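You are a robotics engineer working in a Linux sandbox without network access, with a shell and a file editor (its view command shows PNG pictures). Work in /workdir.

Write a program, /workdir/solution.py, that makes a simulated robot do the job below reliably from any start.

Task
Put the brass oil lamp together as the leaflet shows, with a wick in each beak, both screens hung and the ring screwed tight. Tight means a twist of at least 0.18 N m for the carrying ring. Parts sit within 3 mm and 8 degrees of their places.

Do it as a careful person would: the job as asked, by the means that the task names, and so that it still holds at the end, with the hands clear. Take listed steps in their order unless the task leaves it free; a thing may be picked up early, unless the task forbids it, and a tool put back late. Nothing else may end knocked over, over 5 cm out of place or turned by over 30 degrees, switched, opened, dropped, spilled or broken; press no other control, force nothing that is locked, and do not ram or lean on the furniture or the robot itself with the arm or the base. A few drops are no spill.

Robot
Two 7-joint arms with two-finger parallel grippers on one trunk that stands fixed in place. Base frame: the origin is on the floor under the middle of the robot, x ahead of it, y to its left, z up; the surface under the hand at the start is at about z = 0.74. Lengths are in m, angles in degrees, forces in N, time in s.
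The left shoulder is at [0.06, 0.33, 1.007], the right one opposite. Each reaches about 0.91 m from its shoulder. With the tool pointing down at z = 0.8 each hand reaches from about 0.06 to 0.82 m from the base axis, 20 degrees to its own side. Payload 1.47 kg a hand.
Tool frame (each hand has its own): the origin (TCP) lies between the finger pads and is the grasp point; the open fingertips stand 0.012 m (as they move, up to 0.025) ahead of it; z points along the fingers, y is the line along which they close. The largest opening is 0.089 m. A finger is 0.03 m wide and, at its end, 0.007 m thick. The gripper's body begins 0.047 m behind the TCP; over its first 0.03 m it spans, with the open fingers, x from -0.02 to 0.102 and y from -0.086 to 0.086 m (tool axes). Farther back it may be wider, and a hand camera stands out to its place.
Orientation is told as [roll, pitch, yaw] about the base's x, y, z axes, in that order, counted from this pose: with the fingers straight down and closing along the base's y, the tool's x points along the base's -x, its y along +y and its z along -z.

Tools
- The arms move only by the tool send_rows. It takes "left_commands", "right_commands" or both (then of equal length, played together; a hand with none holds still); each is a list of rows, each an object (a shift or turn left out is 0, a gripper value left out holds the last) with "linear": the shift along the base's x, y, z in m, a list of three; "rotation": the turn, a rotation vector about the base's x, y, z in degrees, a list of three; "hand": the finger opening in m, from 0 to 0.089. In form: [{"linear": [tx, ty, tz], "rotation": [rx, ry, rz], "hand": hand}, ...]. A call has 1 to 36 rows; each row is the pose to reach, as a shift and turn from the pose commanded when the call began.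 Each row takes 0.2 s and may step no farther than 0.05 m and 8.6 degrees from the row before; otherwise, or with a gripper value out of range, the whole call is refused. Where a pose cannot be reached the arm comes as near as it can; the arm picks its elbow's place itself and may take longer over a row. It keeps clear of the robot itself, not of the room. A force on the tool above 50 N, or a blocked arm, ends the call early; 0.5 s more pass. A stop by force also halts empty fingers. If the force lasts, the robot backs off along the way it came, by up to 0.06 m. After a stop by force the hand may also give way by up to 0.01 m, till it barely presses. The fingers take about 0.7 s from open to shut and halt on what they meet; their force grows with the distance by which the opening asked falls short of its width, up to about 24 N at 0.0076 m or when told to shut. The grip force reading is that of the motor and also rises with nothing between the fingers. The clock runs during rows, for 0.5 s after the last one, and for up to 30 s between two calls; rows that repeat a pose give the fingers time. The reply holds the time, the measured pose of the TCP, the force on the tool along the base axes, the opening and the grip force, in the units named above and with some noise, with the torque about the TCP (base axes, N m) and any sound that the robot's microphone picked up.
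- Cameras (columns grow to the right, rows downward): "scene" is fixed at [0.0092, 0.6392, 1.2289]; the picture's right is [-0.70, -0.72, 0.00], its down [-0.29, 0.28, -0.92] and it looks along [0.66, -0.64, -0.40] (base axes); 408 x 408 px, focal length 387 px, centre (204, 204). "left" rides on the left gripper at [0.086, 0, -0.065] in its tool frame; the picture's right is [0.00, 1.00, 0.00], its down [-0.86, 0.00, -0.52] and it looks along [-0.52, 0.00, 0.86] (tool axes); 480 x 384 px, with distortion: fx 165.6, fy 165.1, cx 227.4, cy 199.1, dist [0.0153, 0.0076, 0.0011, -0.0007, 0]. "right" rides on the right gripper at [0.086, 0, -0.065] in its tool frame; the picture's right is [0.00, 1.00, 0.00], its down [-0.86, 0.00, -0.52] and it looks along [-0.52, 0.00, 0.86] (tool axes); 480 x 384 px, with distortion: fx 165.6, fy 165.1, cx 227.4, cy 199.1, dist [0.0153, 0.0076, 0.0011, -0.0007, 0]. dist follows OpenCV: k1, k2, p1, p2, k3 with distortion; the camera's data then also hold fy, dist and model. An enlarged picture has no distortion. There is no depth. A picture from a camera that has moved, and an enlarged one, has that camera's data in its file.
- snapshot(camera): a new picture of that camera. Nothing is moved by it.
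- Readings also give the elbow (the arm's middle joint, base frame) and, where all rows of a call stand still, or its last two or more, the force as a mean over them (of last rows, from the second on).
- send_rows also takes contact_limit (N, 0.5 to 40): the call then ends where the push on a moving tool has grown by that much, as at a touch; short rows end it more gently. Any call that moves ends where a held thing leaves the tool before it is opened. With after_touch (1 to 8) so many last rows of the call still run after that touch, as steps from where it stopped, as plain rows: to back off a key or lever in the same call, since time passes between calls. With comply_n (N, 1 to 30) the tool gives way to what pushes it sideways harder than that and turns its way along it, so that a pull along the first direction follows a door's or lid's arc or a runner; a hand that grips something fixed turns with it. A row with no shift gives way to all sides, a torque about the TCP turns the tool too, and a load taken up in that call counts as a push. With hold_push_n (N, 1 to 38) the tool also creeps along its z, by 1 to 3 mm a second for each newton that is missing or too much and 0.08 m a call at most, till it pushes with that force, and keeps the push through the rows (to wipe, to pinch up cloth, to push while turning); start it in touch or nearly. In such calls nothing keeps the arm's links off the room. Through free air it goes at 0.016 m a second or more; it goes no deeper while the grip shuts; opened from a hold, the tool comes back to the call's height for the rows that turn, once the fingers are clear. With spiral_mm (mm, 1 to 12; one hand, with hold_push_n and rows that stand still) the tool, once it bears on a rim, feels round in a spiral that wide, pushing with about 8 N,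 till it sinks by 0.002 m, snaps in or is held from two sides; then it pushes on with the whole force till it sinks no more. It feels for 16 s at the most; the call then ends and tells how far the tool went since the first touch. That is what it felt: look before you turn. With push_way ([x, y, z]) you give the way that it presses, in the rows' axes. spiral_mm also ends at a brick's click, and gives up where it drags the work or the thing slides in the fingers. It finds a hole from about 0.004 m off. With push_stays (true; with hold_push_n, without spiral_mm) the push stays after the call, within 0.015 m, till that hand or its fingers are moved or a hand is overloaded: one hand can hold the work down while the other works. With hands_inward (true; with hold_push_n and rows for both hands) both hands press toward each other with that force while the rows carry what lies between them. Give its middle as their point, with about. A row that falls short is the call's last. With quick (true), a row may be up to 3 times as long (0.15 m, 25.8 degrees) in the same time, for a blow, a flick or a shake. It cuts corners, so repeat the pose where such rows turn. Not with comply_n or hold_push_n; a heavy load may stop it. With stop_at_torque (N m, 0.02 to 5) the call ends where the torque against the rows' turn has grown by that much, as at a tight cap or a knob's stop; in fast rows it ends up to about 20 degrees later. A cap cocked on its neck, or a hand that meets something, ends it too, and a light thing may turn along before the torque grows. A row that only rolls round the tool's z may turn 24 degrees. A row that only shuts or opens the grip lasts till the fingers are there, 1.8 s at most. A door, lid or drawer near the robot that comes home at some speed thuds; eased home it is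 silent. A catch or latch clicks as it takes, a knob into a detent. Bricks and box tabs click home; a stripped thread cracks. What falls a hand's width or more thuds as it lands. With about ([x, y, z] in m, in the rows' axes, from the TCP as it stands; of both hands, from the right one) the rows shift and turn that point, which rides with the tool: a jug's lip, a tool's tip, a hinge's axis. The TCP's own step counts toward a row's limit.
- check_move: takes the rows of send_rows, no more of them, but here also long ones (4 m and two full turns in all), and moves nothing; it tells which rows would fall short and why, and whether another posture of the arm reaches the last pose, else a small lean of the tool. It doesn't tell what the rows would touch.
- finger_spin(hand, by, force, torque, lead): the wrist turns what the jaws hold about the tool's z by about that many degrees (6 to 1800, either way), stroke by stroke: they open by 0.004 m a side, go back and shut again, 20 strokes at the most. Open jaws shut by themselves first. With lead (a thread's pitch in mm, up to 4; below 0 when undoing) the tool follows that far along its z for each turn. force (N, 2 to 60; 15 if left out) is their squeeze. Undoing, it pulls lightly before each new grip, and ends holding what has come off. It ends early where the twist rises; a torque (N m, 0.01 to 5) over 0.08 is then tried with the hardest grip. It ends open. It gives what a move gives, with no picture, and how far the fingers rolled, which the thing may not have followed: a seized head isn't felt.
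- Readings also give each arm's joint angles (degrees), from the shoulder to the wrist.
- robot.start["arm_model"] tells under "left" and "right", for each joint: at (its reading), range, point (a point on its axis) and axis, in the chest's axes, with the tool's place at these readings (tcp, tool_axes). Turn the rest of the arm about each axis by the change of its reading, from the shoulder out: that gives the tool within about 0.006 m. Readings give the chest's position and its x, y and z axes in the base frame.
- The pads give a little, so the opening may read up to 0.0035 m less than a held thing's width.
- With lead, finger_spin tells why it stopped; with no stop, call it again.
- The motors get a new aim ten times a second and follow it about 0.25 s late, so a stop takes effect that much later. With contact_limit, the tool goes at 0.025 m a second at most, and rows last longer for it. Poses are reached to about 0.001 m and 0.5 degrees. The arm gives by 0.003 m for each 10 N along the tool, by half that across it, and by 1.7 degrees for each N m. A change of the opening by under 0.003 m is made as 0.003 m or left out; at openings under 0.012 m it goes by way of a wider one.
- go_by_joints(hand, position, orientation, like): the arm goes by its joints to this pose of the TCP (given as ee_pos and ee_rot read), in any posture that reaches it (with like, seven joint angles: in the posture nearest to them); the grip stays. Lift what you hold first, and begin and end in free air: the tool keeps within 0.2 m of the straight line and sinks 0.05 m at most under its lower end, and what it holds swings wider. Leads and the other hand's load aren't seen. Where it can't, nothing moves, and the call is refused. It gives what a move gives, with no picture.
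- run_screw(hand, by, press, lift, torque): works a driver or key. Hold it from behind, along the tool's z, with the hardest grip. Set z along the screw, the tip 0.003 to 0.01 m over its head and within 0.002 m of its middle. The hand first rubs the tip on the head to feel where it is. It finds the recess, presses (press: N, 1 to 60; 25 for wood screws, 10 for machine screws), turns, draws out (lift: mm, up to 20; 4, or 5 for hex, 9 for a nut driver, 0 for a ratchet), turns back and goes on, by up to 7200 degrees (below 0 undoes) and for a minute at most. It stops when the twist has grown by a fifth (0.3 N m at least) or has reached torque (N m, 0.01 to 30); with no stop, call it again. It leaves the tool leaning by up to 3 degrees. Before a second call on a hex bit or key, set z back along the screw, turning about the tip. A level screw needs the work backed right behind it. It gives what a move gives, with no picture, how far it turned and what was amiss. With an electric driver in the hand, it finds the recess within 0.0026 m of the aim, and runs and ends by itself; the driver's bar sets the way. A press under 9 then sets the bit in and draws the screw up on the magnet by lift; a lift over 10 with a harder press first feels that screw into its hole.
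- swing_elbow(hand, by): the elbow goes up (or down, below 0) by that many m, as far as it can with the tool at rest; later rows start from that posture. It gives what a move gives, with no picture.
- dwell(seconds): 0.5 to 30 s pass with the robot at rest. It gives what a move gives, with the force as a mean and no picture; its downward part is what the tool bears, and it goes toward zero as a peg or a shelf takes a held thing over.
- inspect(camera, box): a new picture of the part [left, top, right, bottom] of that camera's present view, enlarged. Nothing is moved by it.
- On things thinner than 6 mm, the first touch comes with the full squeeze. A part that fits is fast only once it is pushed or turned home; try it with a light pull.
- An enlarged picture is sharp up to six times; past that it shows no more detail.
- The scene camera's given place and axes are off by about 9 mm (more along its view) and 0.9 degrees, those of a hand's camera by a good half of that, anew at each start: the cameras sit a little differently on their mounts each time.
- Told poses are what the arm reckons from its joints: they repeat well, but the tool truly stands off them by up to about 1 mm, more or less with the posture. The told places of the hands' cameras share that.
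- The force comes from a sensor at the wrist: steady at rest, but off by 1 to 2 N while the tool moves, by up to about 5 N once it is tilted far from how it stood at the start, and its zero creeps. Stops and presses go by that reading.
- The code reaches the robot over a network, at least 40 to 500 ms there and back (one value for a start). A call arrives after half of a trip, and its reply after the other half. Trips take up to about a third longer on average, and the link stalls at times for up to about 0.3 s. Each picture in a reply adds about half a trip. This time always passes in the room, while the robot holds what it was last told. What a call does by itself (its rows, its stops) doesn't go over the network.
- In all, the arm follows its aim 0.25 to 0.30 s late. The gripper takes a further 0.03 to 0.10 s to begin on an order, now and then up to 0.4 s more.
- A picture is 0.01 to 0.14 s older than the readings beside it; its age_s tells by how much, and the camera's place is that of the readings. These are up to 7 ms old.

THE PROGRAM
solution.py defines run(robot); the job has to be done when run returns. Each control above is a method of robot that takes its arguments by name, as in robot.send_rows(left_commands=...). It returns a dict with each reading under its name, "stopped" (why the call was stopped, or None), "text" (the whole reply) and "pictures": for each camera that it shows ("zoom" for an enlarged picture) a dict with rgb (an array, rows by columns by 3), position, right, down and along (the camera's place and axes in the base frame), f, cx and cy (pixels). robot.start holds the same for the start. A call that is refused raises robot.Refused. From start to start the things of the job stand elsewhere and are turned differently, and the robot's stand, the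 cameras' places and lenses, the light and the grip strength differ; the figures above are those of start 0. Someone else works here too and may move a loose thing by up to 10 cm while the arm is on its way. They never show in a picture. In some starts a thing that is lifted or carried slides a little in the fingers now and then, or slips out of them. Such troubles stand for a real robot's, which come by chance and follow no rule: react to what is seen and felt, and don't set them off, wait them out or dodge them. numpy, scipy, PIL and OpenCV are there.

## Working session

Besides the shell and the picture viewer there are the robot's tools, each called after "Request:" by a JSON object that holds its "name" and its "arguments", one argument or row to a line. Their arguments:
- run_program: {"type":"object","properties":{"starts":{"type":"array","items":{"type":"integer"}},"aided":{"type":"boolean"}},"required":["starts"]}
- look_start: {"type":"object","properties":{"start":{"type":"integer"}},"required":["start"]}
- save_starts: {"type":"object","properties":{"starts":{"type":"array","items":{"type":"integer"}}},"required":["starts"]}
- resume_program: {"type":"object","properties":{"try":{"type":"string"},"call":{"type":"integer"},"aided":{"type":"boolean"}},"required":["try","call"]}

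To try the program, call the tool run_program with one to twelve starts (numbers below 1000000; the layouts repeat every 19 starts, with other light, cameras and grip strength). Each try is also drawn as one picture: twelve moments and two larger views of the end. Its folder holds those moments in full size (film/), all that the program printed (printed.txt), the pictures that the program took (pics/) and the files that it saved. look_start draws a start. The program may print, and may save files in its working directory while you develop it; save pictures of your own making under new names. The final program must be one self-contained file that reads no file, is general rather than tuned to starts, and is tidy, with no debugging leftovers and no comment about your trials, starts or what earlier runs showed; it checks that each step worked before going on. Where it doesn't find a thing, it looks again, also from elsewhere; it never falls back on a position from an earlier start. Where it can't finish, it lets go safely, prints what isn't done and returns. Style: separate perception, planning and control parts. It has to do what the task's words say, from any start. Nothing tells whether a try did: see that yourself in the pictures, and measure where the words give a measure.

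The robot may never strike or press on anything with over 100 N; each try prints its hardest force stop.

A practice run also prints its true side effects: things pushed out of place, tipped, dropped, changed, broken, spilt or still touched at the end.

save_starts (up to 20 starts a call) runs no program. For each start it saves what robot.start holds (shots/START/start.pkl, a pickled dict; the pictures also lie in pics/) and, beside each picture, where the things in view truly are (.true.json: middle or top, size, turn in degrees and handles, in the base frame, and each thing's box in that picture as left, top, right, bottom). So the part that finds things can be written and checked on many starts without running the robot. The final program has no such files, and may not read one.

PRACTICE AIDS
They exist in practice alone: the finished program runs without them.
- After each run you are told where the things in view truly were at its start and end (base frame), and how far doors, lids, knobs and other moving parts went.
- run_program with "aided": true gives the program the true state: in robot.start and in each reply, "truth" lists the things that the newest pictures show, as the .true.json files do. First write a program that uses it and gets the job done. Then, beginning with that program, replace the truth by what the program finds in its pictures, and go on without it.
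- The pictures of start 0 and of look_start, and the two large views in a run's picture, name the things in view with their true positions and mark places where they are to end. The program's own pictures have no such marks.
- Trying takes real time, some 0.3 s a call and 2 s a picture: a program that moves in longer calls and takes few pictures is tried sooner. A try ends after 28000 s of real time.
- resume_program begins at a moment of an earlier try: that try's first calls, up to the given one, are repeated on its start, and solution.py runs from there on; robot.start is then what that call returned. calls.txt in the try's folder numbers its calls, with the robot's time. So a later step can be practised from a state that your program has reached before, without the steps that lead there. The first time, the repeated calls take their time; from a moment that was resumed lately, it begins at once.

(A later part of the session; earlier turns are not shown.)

Request:
{"name": "run_program", "arguments": {
  "starts": [261,262,263,264,265,266,267,268,270,273]
}}

```text
start 261: the program ran to its end; ended at 1067 s after 540 calls; force stops 0; side effects: none; picture: runs/051_start261/film.png
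truly, at the start (base frame, m): lamp foot middle [0.563, -0.077, 0.844], turned -89.0 degrees; lamp baluster middle [0.564, 0.228, 0.759], turned -88.0 degrees; drip dish middle [0.588, 0.112, 0.75], turned -117.0 degrees; brass bead middle [0.472, 0.054, 0.75], turned -7.0 degrees; oil font middle [0.624, 0.372, 0.755], turned 165.0 degrees; wick holder middle [0.625, -0.206, 0.757], turned -105.0 degrees; wick holder middle [0.751, -0.212, 0.757], turned 138.0 degrees; wick holder middle [0.423, -0.272, 0.757], turned -41.0 degrees; wick holder middle [0.415, -0.05, 0.757], turned 9.0 degrees; domed cover middle [0.865, 0.108, 0.753], turned -63.0 degrees; screen arm middle [0.594, -0.326, 0.751], turned 79.0 degrees; lamp screen middle [0.743, -0.28, 0.746], turned 56.0 degrees; lamp screen middle [0.726, -0.341, 0.756], turned 91.0 degrees; carrying ring middle [0.712, -0.482, 0.748], turned 145.0 degrees; wick stand middle [0.472, -0.3, 0.753], turned -90.0 degrees; screen rest middle [0.687, -0.25, 0.772], turned -90.0 degrees
truly, at the end (base frame, m): lamp foot middle [0.51, -0.02, 0.844], turned -96.0 degrees; lamp baluster middle [0.51, -0.021, 0.799], turned -59.0 degrees; drip dish middle [0.51, -0.021, 0.828], turned -154.0 degrees; brass bead middle [0.509, -0.02, 0.848], turned -152.0 degrees; oil font middle [0.509, -0.02, 0.873], turned 125.0 degrees; wick holder middle [0.468, -0.048, 0.893], turned -68.0 degrees; wick holder middle [0.55, 0.009, 0.893], turned 175.0 degrees; wick holder middle [0.538, -0.061, 0.893], turned -162.0 degrees; wick holder middle [0.481, 0.021, 0.893], turned -120.0 degrees; domed cover middle [0.51, -0.02, 0.901], turned 41.0 degrees; screen arm middle [0.51, -0.02, 0.925], turned -54.0 degrees; lamp screen middle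 [0.556, -0.083, 0.916], turned -54.0 degrees; lamp screen middle [0.464, 0.043, 0.916], turned 126.0 degrees; carrying ring middle [0.51, -0.02, 0.965], turned -99.0 degrees; wick stand middle [0.472, -0.3, 0.753], turned -90.0 degrees
Trying again: the wick holder slipped out of the fingers.
Trying again: the cover slipped out of the fingers.
The lamp is put together, with the ring tightened to 0.29 N m.

start 262: the program ran to its end; ended at 818 s after 413 calls; force stops 0; side effects: none; picture: runs/051_start262/film.png
truly, at the start (base frame, m): lamp foot middle [0.347, -0.14, 0.844], turned -110.0 degrees; lamp baluster middle [0.32, 0.007, 0.759], turned 18.0 degrees; drip dish middle [0.633, 0.019, 0.75], turned 71.0 degrees; brass bead middle [0.467, -0.16, 0.75], turned -25.0 degrees; oil font middle [0.419, 0.176, 0.755], turned 1.0 degrees; wick holder middle [0.482, -0.043, 0.757], turned 112.0 degrees; wick holder middle [0.447, -0.37, 0.757], turned 155.0 degrees; wick holder middle [0.273, -0.265, 0.757], turned -16.0 degrees; wick holder middle [0.469, -0.217, 0.757], turned 18.0 degrees; domed cover middle [0.407, 0.013, 0.753], turned -7.0 degrees; screen arm middle [0.386, -0.358, 0.751], turned -85.0 degrees; lamp screen middle [0.513, -0.525, 0.746], turned 178.0 degrees; lamp screen middle [0.591, -0.117, 0.758], turned 6.0 degrees; carrying ring middle [0.589, -0.446, 0.748], turned -122.0 degrees; screen rest middle [0.537, -0.3, 0.772], turned -90.0 degrees; wick stand middle [0.322, -0.35, 0.753], turned -90.0 degrees
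truly, at the end (base frame, m): lamp foot middle [0.347, -0.14, 0.844], turned -110.0 degrees; lamp baluster middle [0.347, -0.14, 0.799], turned 13.0 degrees; drip dish middle [0.347, -0.14, 0.828], turned -95.0 degrees; brass bead middle [0.347, -0.139, 0.848], turned -52.0 degrees; oil font middle [0.348, -0.14, 0.873], turned -60.0 degrees; wick holder middle [0.372, -0.183, 0.893], turned 102.0 degrees; wick holder middle [0.391, -0.115, 0.893], turned -177.0 degrees; wick holder middle [0.304, -0.164, 0.893], turned 136.0 degrees; wick holder middle [0.323, -0.096, 0.893], turned 15.0 degrees; domed cover middle [0.347, -0.14, 0.901], turned -24.0 degrees; screen arm middle [0.347, -0.14, 0.925], turned 120.0 degrees; lamp screen middle [0.385, -0.208, 0.916], turned -60.0 degrees; lamp screen middle [0.309, -0.072, 0.916], turned 120.0 degrees; carrying ring middle [0.347, -0.14, 0.965], turned -123.0 degrees; wick stand middle [0.322, -0.35, 0.753], turned -90.0 degrees; screen rest middle [0.537, -0.3, 0.772], turned -90.0 degrees
The lamp is put together, with the ring tightened to 0.31 N m.

start 263: the program ran to its end; ended at 841 s after 439 calls; force stops 0; side effects: none; picture: runs/051_start263/film.png
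truly, at the start (base frame, m): lamp foot middle [0.625, -0.173, 0.844], turned -7.0 degrees; lamp baluster middle [0.581, -0.041, 0.759], turned -155.0 degrees; drip dish middle [0.677, 0.111, 0.75], turned -8.0 degrees; brass bead middle [0.486, -0.067, 0.75], turned -43.0 degrees; oil font middle [0.512, 0.234, 0.755], turned -118.0 degrees; wick holder middle [0.468, -0.389, 0.757], turned -60.0 degrees; wick holder middle [0.461, -0.354, 0.757], turned 95.0 degrees; wick holder middle [0.656, -0.516, 0.757], turned 4.0 degrees; wick holder middle [0.402, -0.46, 0.757], turned 5.0 degrees; domed cover middle [0.802, 0.209, 0.753], turned 95.0 degrees; screen arm middle [0.765, -0.324, 0.751], turned -91.0 degrees; lamp screen middle [0.722, -0.272, 0.758], turned 175.0 degrees; lamp screen middle [0.711, -0.071, 0.758], turned -99.0 degrees; carrying ring middle [0.536, -0.5, 0.748], turned -177.0 degrees; wick stand middle [0.422, -0.35, 0.753], turned -90.0 degrees; screen rest middle [0.667, -0.329, 0.772], turned -96.0 degrees
truly, at the end (base frame, m): lamp foot middle [0.426, -0.049, 0.844], turned -6.0 degrees; lamp baluster middle [0.427, -0.049, 0.799], turned -74.0 degrees; drip dish middle [0.427, -0.049, 0.828], turned -60.0 degrees; brass bead middle [0.426, -0.049, 0.848], turned -30.0 degrees; oil font middle [0.426, -0.048, 0.873], turned -145.0 degrees; wick holder middle [0.455, -0.089, 0.893], turned -11.0 degrees; wick holder middle [0.386, -0.077, 0.893], turned 133.0 degrees; wick holder middle [0.467, -0.019, 0.893], turned 53.0 degrees; wick holder middle [0.398, -0.008, 0.893], turned -141.0 degrees; domed cover middle [0.427, -0.049, 0.901], turned 56.0 degrees; screen arm middle [0.427, -0.049, 0.925], turned 126.0 degrees; lamp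 screen middle [0.381, 0.014, 0.916], turned 126.0 degrees; lamp screen middle [0.472, -0.112, 0.916], turned -54.0 degrees; carrying ring middle [0.426, -0.049, 0.965], turned -108.0 degrees; wick stand middle [0.422, -0.35, 0.753], turned -90.0 degrees
The lamp is put together, with the ring tightened to 0.30 N m.

start 264: the program ran to its end; ended at 1084 s after 557 calls; force stops 0; side effects: none; picture: runs/051_start264/film.png
truly, at the start (base frame, m): lamp foot middle [0.705, -0.173, 0.844], turned -59.0 degrees; lamp baluster middle [0.415, 0.179, 0.759], turned 129.0 degrees; drip dish middle [0.633, 0.062, 0.75], turned -10.0 degrees; brass bead middle [0.502, 0.275, 0.75], turned -178.0 degrees; oil font middle [0.465, 0.057, 0.755], turned -64.0 degrees; wick holder middle [0.437, -0.35, 0.759], turned -23.0 degrees; wick holder middle [0.502, -0.491, 0.757], turned 179.0 degrees; wick holder middle [0.368, -0.108, 0.757], turned -59.0 degrees; wick holder middle [0.461, -0.146, 0.757], turned -38.0 degrees; domed cover middle [0.578, 0.212, 0.753], turned 122.0 degrees; screen arm middle [0.668, -0.598, 0.751], turned -19.0 degrees; lamp screen middle [0.723, -0.417, 0.758], turned 71.0 degrees; lamp screen middle [0.626, -0.489, 0.746], turned 31.0 degrees; carrying ring middle [0.519, -0.274, 0.748], turned 129.0 degrees; wick stand middle [0.418, -0.365, 0.753], turned -82.0 degrees; screen rest middle [0.637, -0.35, 0.772], turned -90.0 degrees
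truly, at the end (base frame, m): lamp foot middle [0.472, 0.007, 0.844], turned -65.0 degrees; lamp baluster middle [0.472, 0.007, 0.799], turned 62.0 degrees; drip dish middle [0.472, 0.007, 0.828], turned 165.0 degrees; brass bead middle [0.472, 0.008, 0.848], turned -24.0 degrees; oil font middle [0.472, 0.008, 0.873], turned -53.0 degrees; wick holder middle [0.502, -0.032, 0.893], turned 50.0 degrees; wick holder middle [0.511, 0.038, 0.893], turned -120.0 degrees; wick holder middle [0.442, 0.048, 0.893], turned -23.0 degrees; wick holder middle [0.432, -0.022, 0.893], turned -21.0 degrees; domed cover middle [0.472, 0.007, 0.901], turned 102.0 degrees; screen arm middle [0.472, 0.007, 0.925], turned 127.0 degrees; lamp screen middle [0.519, -0.055, 0.916], turned -53.0 degrees; lamp screen middle [0.426, 0.07, 0.916], turned 127.0 degrees; carrying ring middle [0.472, 0.007, 0.965], turned -101.0 degrees; wick stand middle [0.418, -0.365, 0.753], turned -82.0 degrees
Trying again: the baluster slipped out of the fingers.
Trying again: the screen slipped out of the fingers.
The lamp is put together, with the ring tightened to 0.34 N m.

start 265: the program ran to its end; ended at 1048 s after 545 calls; force stops 0; side effects: none; picture: runs/051_start265/film.png
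truly, at the start (base frame, m): lamp foot middle [0.609, -0.153, 0.844], turned -95.0 degrees; lamp baluster middle [0.496, -0.207, 0.759], turned -89.0 degrees; drip dish middle [0.514, 0.059, 0.75], turned -70.0 degrees; brass bead middle [0.481, -0.13, 0.75], turned -40.0 degrees; oil font middle [0.52, 0.304, 0.755], turned 51.0 degrees; wick holder middle [0.541, -0.522, 0.757], turned -167.0 degrees; wick holder middle [0.699, -0.392, 0.757], turned 23.0 degrees; wick holder middle [0.418, -0.193, 0.757], turned 53.0 degrees; wick holder middle [0.45, -0.227, 0.757], turned 166.0 degrees; domed cover middle [0.797, 0.075, 0.753], turned 162.0 degrees; screen arm middle [0.515, -0.338, 0.751], turned 81.0 degrees; lamp screen middle [0.605, -0.587, 0.746], turned -4.0 degrees; lamp screen middle [0.58, -0.313, 0.747], turned 138.0 degrees; carrying ring middle [0.477, -0.592, 0.748], turned -31.0 degrees; wick stand middle [0.422, -0.4, 0.753], turned -90.0 degrees; screen rest middle [0.629, -0.324, 0.772], turned -88.0 degrees
truly, at the end (base frame, m): lamp foot middle [0.489, 0.002, 0.844], turned -101.0 degrees; lamp baluster middle [0.489, 0.002, 0.799], turned -135.0 degrees; drip dish middle [0.489, 0.002, 0.828], turned 154.0 degrees; brass bead middle [0.489, 0.002, 0.848], turned -8.0 degrees; oil font middle [0.489, 0.002, 0.873], turned 37.0 degrees; wick holder middle [0.529, 0.033, 0.893], turned -101.0 degrees; wick holder middle [0.45, -0.028, 0.893], turned 60.0 degrees; wick holder middle [0.46, 0.042, 0.893], turned 71.0 degrees; wick holder middle [0.52, -0.038, 0.893], turned -176.0 degrees; domed cover middle [0.488, 0.002, 0.901], turned 62.0 degrees; screen arm middle [0.489, 0.002, 0.925], turned -53.0 degrees; lamp screen middle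 [0.536, -0.06, 0.916], turned -53.0 degrees; lamp screen middle [0.442, 0.064, 0.916], turned 127.0 degrees; carrying ring middle [0.489, 0.002, 0.965], turned -101.0 degrees; wick stand middle [0.422, -0.4, 0.753], turned -90.0 degrees
Trying again: the fingers did not get hold of the cover.
The lamp is put together, with the ring tightened to 0.28 N m.

start 266: the program ran to its end; ended at 883 s after 431 calls; force stops 0; side effects: none; picture: runs/051_start266/film.png
truly, at the start (base frame, m): lamp foot middle [0.744, -0.048, 0.844], turned -88.0 degrees; lamp baluster middle [0.87, 0.082, 0.759], turned 124.0 degrees; drip dish middle [0.667, 0.102, 0.75], turned -98.0 degrees; brass bead middle [0.64, -0.112, 0.75], turned 13.0 degrees; oil font middle [0.484, 0.035, 0.755], turned 56.0 degrees; wick holder middle [0.618, -0.514, 0.757], turned -165.0 degrees; wick holder middle [0.728, -0.139, 0.757], turned -88.0 degrees; wick holder middle [0.444, -0.466, 0.747], turned 17.0 degrees; wick holder middle [0.761, -0.381, 0.757], turned -130.0 degrees; domed cover middle [0.618, 0.414, 0.753], turned -74.0 degrees; screen arm middle [0.661, -0.472, 0.751], turned 175.0 degrees; lamp screen middle [0.555, -0.11, 0.746], turned 170.0 degrees; lamp screen middle [0.541, -0.205, 0.746], turned 154.0 degrees; carrying ring middle [0.601, -0.318, 0.748], turned 21.0 degrees; wick stand middle [0.46, -0.34, 0.753], turned -99.0 degrees; screen rest middle [0.687, -0.3, 0.772], turned -90.0 degrees
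truly, at the end (base frame, m): lamp foot middle [0.471, 0.014, 0.844], turned -89.0 degrees; lamp baluster middle [0.471, 0.015, 0.799], turned -139.0 degrees; drip dish middle [0.471, 0.015, 0.828], turned 79.0 degrees; brass bead middle [0.47, 0.014, 0.848], turned 76.0 degrees; oil font middle [0.47, 0.015, 0.873], turned 129.0 degrees; wick holder middle [0.508, 0.046, 0.893], turned -112.0 degrees; wick holder middle [0.431, -0.016, 0.893], turned -65.0 degrees; wick holder middle [0.502, -0.023, 0.893], turned 159.0 degrees; wick holder middle [0.438, 0.054, 0.893], turned -18.0 degrees; domed cover middle [0.471, 0.015, 0.901], turned -112.0 degrees; screen arm middle [0.471, 0.014, 0.925], turned -51.0 degrees; lamp screen middle [0.422, 0.075, 0.916], turned 129.0 degrees; lamp screen middle [0.52, -0.046, 0.916], turned -51.0 degrees; carrying ring middle [0.471, 0.014, 0.965], turned -100.0 degrees; wick stand middle [0.46, -0.34, 0.753], turned -99.0 degrees
The lamp is put together, with the ring tightened to 0.28 N m.

start 267: the program ran to its end; ended at 941 s after 464 calls; force stops 0; side effects: none; picture: runs/051_start267/film.png
truly, at the start (base frame, m): lamp foot middle [0.65, -0.188, 0.844], turned -1.0 degrees; lamp baluster middle [0.516, 0.338, 0.759], turned 121.0 degrees; drip dish middle [0.621, 0.05, 0.75], turned -101.0 degrees; brass bead middle [0.446, 0.053, 0.75], turned 145.0 degrees; oil font middle [0.398, 0.169, 0.755], turned 93.0 degrees; wick holder middle [0.494, -0.036, 0.757], turned -113.0 degrees; wick holder middle [0.394, -0.285, 0.747], turned -128.0 degrees; wick holder middle [0.536, -0.586, 0.757], turned -89.0 degrees; wick holder middle [0.364, -0.258, 0.757], turned 177.0 degrees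; domed cover middle [0.684, 0.181, 0.753], turned 94.0 degrees; screen arm middle [0.465, -0.184, 0.751], turned 98.0 degrees; lamp screen middle [0.676, -0.059, 0.746], turned 133.0 degrees; lamp screen middle [0.443, -0.27, 0.746], turned 113.0 degrees; carrying ring middle [0.593, -0.539, 0.748], turned -71.0 degrees; wick stand middle [0.372, -0.4, 0.753], turned -90.0 degrees; screen rest middle [0.557, -0.384, 0.772], turned -105.0 degrees
truly, at the end (base frame, m): lamp foot middle [0.374, -0.102, 0.844], turned 12.0 degrees; lamp baluster middle [0.374, -0.102, 0.799], turned 107.0 degrees; drip dish middle [0.374, -0.102, 0.828], turned -105.0 degrees; brass bead middle [0.374, -0.102, 0.848], turned 137.0 degrees; oil font middle [0.373, -0.102, 0.873], turned 31.0 degrees; wick holder middle [0.399, -0.145, 0.893], turned -133.0 degrees; wick holder middle [0.416, -0.077, 0.893], turned -74.0 degrees; wick holder middle [0.331, -0.128, 0.893], turned -34.0 degrees; wick holder middle [0.347, -0.06, 0.893], turned 164.0 degrees; domed cover middle [0.373, -0.102, 0.901], turned 53.0 degrees; screen arm middle [0.374, -0.102, 0.925], turned 121.0 degrees; lamp screen middle [0.414, -0.169, 0.916], turned -59.0 degrees; lamp screen middle [0.333, -0.035, 0.916], turned 121.0 degrees; carrying ring middle [0.374, -0.102, 0.965], turned -118.0 degrees; wick stand middle [0.372, -0.4, 0.753], turned -90.0 degrees; screen rest middle [0.557, -0.384, 0.772], turned -105.0 degrees
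Trying again: the baluster is not where it was.
The lamp is put together, with the ring tightened to 0.32 N m.

start 268: the program ran to its end; ended at 820 s after 428 calls; force stops 0; side effects: none; picture: runs/051_start268/film.png
truly, at the start (base frame, m): lamp foot middle [0.719, -0.074, 0.844], turned 151.0 degrees; lamp baluster middle [0.415, 0.134, 0.759], turned -92.0 degrees; drip dish middle [0.528, 0.037, 0.75], turned -13.0 degrees; brass bead middle [0.473, 0.254, 0.75], turned 94.0 degrees; oil font middle [0.568, 0.389, 0.755], turned -175.0 degrees; wick holder middle [0.621, -0.468, 0.757], turned 162.0 degrees; wick holder middle [0.589, -0.146, 0.757], turned -14.0 degrees; wick holder middle [0.472, -0.162, 0.757], turned 150.0 degrees; wick holder middle [0.367, -0.19, 0.757], turned -112.0 degrees; domed cover middle [0.744, 0.127, 0.753], turned -52.0 degrees; screen arm middle [0.544, -0.396, 0.751], turned 85.0 degrees; lamp screen middle [0.699, -0.38, 0.746], turned 168.0 degrees; lamp screen middle [0.392, -0.067, 0.746], turned -109.0 degrees; carrying ring middle [0.554, -0.248, 0.748], turned -169.0 degrees; wick stand middle [0.422, -0.3, 0.753], turned -90.0 degrees; screen rest middle [0.637, -0.25, 0.772], turned -90.0 degrees
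truly, at the end (base frame, m): lamp foot middle [0.501, 0.008, 0.844], turned 150.0 degrees; lamp baluster middle [0.502, 0.008, 0.799], turned -165.0 degrees; drip dish middle [0.502, 0.008, 0.828], turned -60.0 degrees; brass bead middle [0.501, 0.008, 0.848], turned 12.0 degrees; oil font middle [0.501, 0.008, 0.873], turned 136.0 degrees; wick holder middle [0.466, -0.028, 0.893], turned -151.0 degrees; wick holder middle [0.536, 0.043, 0.893], turned 27.0 degrees; wick holder middle [0.536, -0.027, 0.893], turned 175.0 degrees; wick holder middle [0.465, 0.043, 0.893], turned -77.0 degrees; domed cover middle [0.501, 0.008, 0.901], turned -87.0 degrees; screen arm middle [0.501, 0.008, 0.925], turned 136.0 degrees; lamp screen middle [0.445, 0.062, 0.916], turned 136.0 degrees; lamp screen middle [0.558, -0.045, 0.916], turned -44.0 degrees; carrying ring middle [0.501, 0.008, 0.965], turned -97.0 degrees; wick stand middle [0.422, -0.3, 0.753], turned -90.0 degrees
The lamp is put together, with the ring tightened to 0.29 N m.

start 270: the program ran to its end; ended at 838 s after 471 calls; force stops 0; side effects: none; picture: runs/051_start270/film.png
truly, at the start (base frame, m): lamp foot middle [0.598, -0.041, 0.844], turned -8.0 degrees; lamp baluster middle [0.628, 0.317, 0.759], turned -166.0 degrees; drip dish middle [0.53, 0.141, 0.75], turned -109.0 degrees; brass bead middle [0.703, 0.319, 0.75], turned 139.0 degrees; oil font middle [0.477, 0.369, 0.755], turned 53.0 degrees; wick holder middle [0.535, -0.207, 0.747], turned 101.0 degrees; wick holder middle [0.427, 0.017, 0.757], turned -37.0 degrees; wick holder middle [0.562, -0.255, 0.757], turned 162.0 degrees; wick holder middle [0.57, -0.314, 0.757], turned 168.0 degrees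; domed cover middle [0.762, 0.155, 0.753], turned -156.0 degrees; screen arm middle [0.501, -0.499, 0.751], turned -107.0 degrees; lamp screen middle [0.653, -0.179, 0.76], turned 97.0 degrees; lamp screen middle [0.512, -0.173, 0.746], turned 93.0 degrees; carrying ring middle [0.588, -0.39, 0.748], turned -163.0 degrees; wick stand middle [0.422, -0.3, 0.753], turned -90.0 degrees; screen rest middle [0.637, -0.251, 0.772], turned -97.0 degrees
truly, at the end (base frame, m): lamp foot middle [0.422, -0.002, 0.844], turned -3.0 degrees; lamp baluster middle [0.422, -0.002, 0.799], turned -114.0 degrees; drip dish middle [0.422, -0.002, 0.828], turned 34.0 degrees; brass bead middle [0.421, -0.002, 0.848], turned 62.0 degrees; oil font middle [0.421, -0.002, 0.873], turned 34.0 degrees; wick holder middle [0.449, -0.043, 0.893], turned 124.0 degrees; wick holder middle [0.393, 0.039, 0.893], turned -35.0 degrees; wick holder middle [0.38, -0.03, 0.893], turned -155.0 degrees; wick holder middle [0.462, 0.026, 0.893], turned -167.0 degrees; domed cover middle [0.422, -0.003, 0.901], turned -129.0 degrees; screen arm middle [0.422, -0.002, 0.925], turned 124.0 degrees; lamp screen middle [0.379, 0.063, 0.916], turned 124.0 degrees; lamp screen middle [0.466, -0.067, 0.916], turned -56.0 degrees; carrying ring middle [0.422, -0.002, 0.965], turned -105.0 degrees; wick stand middle [0.422, -0.3, 0.753], turned -90.0 degrees
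The lamp is put together, with the ring tightened to 0.30 N m.

start 273: the program ran to its end; ended at 736 s after 414 calls; force stops 0; side effects: none; picture: runs/051_start273/film.png
truly, at the start (base frame, m): lamp foot middle [0.657, 0.02, 0.844], turned -83.0 degrees; lamp baluster middle [0.441, 0.202, 0.759], turned 80.0 degrees; drip dish middle [0.62, 0.214, 0.75], turned -86.0 degrees; brass bead middle [0.403, 0.044, 0.75], turned 55.0 degrees; oil font middle [0.467, 0.372, 0.755], turned -74.0 degrees; wick holder middle [0.371, -0.255, 0.757], turned 144.0 degrees; wick holder middle [0.66, -0.416, 0.757], turned -177.0 degrees; wick holder middle [0.544, -0.418, 0.757], turned 76.0 degrees; wick holder middle [0.357, -0.349, 0.757], turned 37.0 degrees; domed cover middle [0.768, 0.344, 0.753], turned 62.0 degrees; screen arm middle [0.605, -0.323, 0.751], turned -7.0 degrees; lamp screen middle [0.535, -0.156, 0.746], turned 40.0 degrees; lamp screen middle [0.383, -0.095, 0.746], turned 0.0 degrees; carrying ring middle [0.598, -0.4, 0.748], turned -15.0 degrees; wick stand middle [0.422, -0.25, 0.753], turned -90.0 degrees; screen rest middle [0.637, -0.2, 0.772], turned -90.0 degrees
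truly, at the end (base frame, m): lamp foot middle [0.495, 0.013, 0.844], turned -75.0 degrees; lamp baluster middle [0.496, 0.012, 0.799], turned 2.0 degrees; drip dish middle [0.496, 0.012, 0.828], turned 58.0 degrees; brass bead middle [0.495, 0.013, 0.848], turned -115.0 degrees; oil font middle [0.496, 0.013, 0.873], turned -54.0 degrees; wick holder middle [0.525, -0.027, 0.893], turned 103.0 degrees; wick holder middle [0.467, 0.053, 0.893], turned -53.0 degrees; wick holder middle [0.536, 0.042, 0.893], turned 130.0 degrees; wick holder middle [0.456, -0.017, 0.893], turned 75.0 degrees; domed cover middle [0.496, 0.012, 0.901], turned 23.0 degrees; screen arm middle [0.496, 0.013, 0.925], turned 127.0 degrees; lamp screen middle [0.449, 0.075, 0.916], turned 127.0 degrees; lamp screen middle [0.543, -0.05, 0.916], turned -53.0 degrees; carrying ring middle [0.495, 0.013, 0.965], turned -94.0 degrees; wick stand middle [0.422, -0.25, 0.753], turned -90.0 degrees
The lamp is put together, with the ring tightened to 0.29 N m.
```

```bash
cd /workdir; for d in $(ls -d runs/* | tail -10); do echo "$d: $(cat $d/printed.txt | tr '\n' ' ')"; done
```

```text
runs/051_start261: Trying again: the wick holder slipped out of the fingers. Trying again: the cover slipped out of the fingers. The lamp is put together, with the ring tightened to 0.29 N m. 
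runs/051_start262: The lamp is put together, with the ring tightened to 0.31 N m. 
runs/051_start263: The lamp is put together, with the ring tightened to 0.30 N m. 
runs/051_start264: Trying again: the baluster slipped out of the fingers. Trying again: the screen slipped out of the fingers. The lamp is put together, with the ring tightened to 0.34 N m. 
runs/051_start265: Trying again: the fingers did not get hold of the cover. The lamp is put together, with the ring tightened to 0.28 N m. 
runs/051_start266: The lamp is put together, with the ring tightened to 0.28 N m. 
runs/051_start267: Trying again: the baluster is not where it was. The lamp is put together, with the ring tightened to 0.32 N m. 
runs/051_start268: The lamp is put together, with the ring tightened to 0.29 N m. 
runs/051_start270: The lamp is put together, with the ring tightened to 0.30 N m. 
runs/051_start273: The lamp is put together, with the ring tightened to 0.29 N m. 
```

```bash
cd /workdir && cmp solution.py /tmp/solution_046.py && echo same && python -m py_compile solution.py && wc -l solution.py && grep -nE "open\(|np\.load|pickle|imread|imwrite|truth" solution.py; ls runs | grep 051; ls runs/051_start264
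```

```text
same
2722 solution.py
2020:                self.open(self.grip.width + SPARES[1][0])
2078:    def open(self, opening):
2116:    hand.open(FULL_OPENING)
2122:    hand.open(min(hand.opening, reach.opening))
2124:    hand.open(reach.opening)
2154:            hand.open(FULL_OPENING)
2330:        hand.open(reach.opening)
2358:        taker.open(taking.opening)
2361:    giver.open(giving.opening)
2417:    hand.open(grip.width + 0.012)
2444:        hand.open(RING_PLAY)
2450:            hand.open(RING_CLEARANCE)
2470:    hand.open(place.opening)
2505:    hand.open(place.opening)
2576:        hand.open(reach.opening)
2637:                hand.open(RING_CLEARANCE)
2645:        hand.open(RING_CLEARANCE)
051_start261
051_start262
051_start263
051_start264
051_start265
051_start266
051_start267
051_start268
051_start270
051_start273
calls.txt
film
film.png
pics
printed.txt
solution.py
```

```bash
cd /workdir && for d in runs/051_start*; do echo "== $d"; tail -n 14 $d/printed.txt; done
```

```text
== runs/051_start261
Trying again: the wick holder slipped out of the fingers.
Trying again: the cover slipped out of the fingers.
The lamp is put together, with the ring tightened to 0.29 N m.
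== runs/051_start262
The lamp is put together, with the ring tightened to 0.31 N m.
== runs/051_start263
The lamp is put together, with the ring tightened to 0.30 N m.
== runs/051_start264
Trying again: the baluster slipped out of the fingers.
Trying again: the screen slipped out of the fingers.
The lamp is put together, with the ring tightened to 0.34 N m.
== runs/051_start265
Trying again: the fingers did not get hold of the cover.
The lamp is put together, with the ring tightened to 0.28 N m.
== runs/051_start266
The lamp is put together, with the ring tightened to 0.28 N m.
== runs/051_start267
Trying again: the baluster is not where it was.
The lamp is put together, with the ring tightened to 0.32 N m.
== runs/051_start268
The lamp is put together, with the ring tightened to 0.29 N m.
== runs/051_start270
The lamp is put together, with the ring tightened to 0.30 N m.
== runs/051_start273
The lamp is put together, with the ring tightened to 0.29 N m.
```

View /workdir/runs/051_start264/film.png

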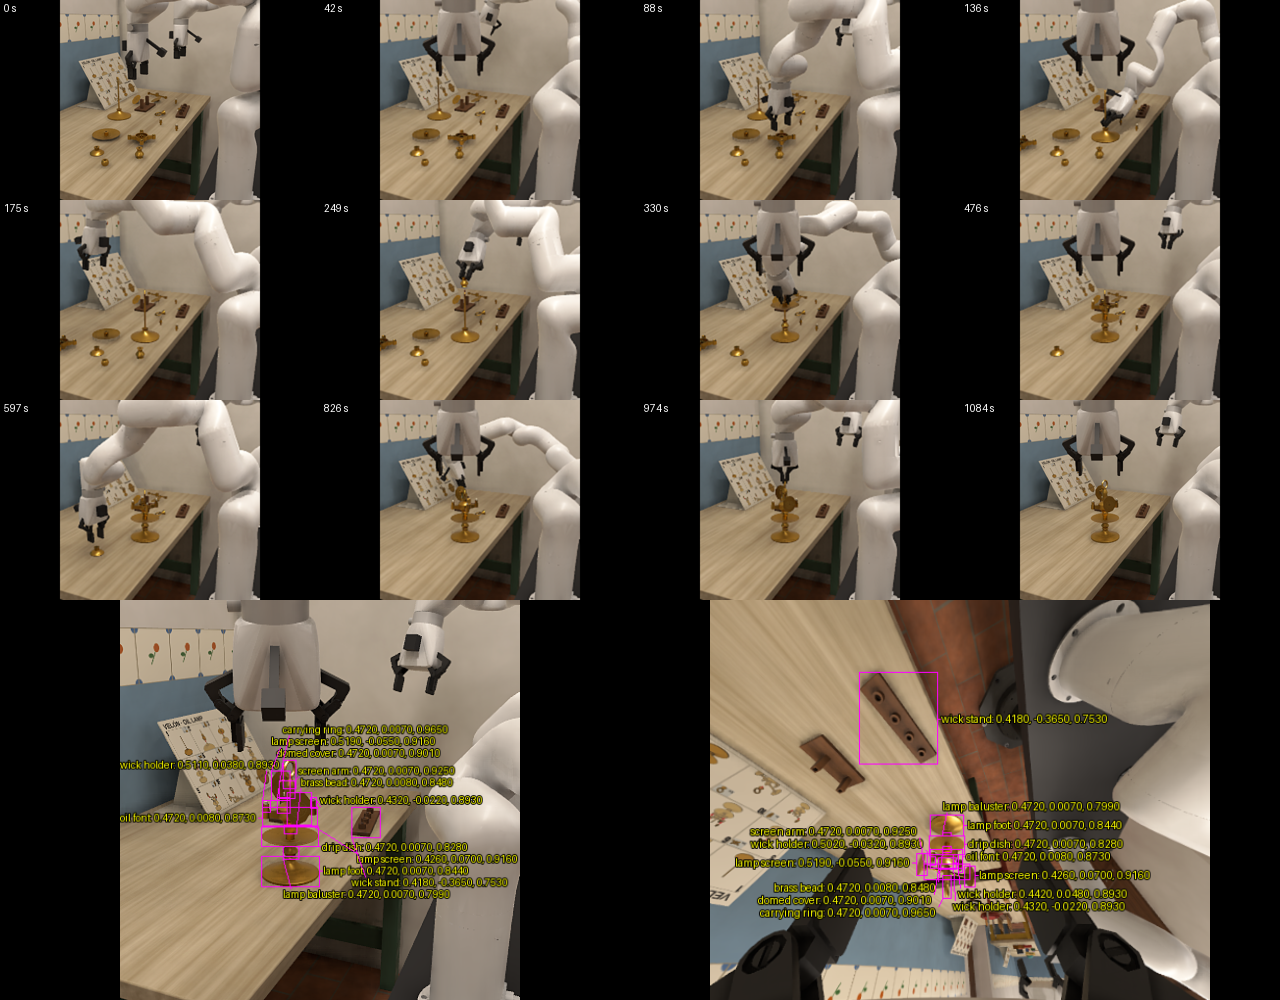

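```bash
cd /workdir && for d in runs/051_start*; do cmp solution.py $d/solution.py && echo "$d same"; done
```

```text
runs/051_start261 same
runs/051_start262 same
runs/051_start263 same
runs/051_start264 same
runs/051_start265 same
runs/051_start266 same
runs/051_start267 same
runs/051_start268 same
runs/051_start270 same
runs/051_start273 same
```

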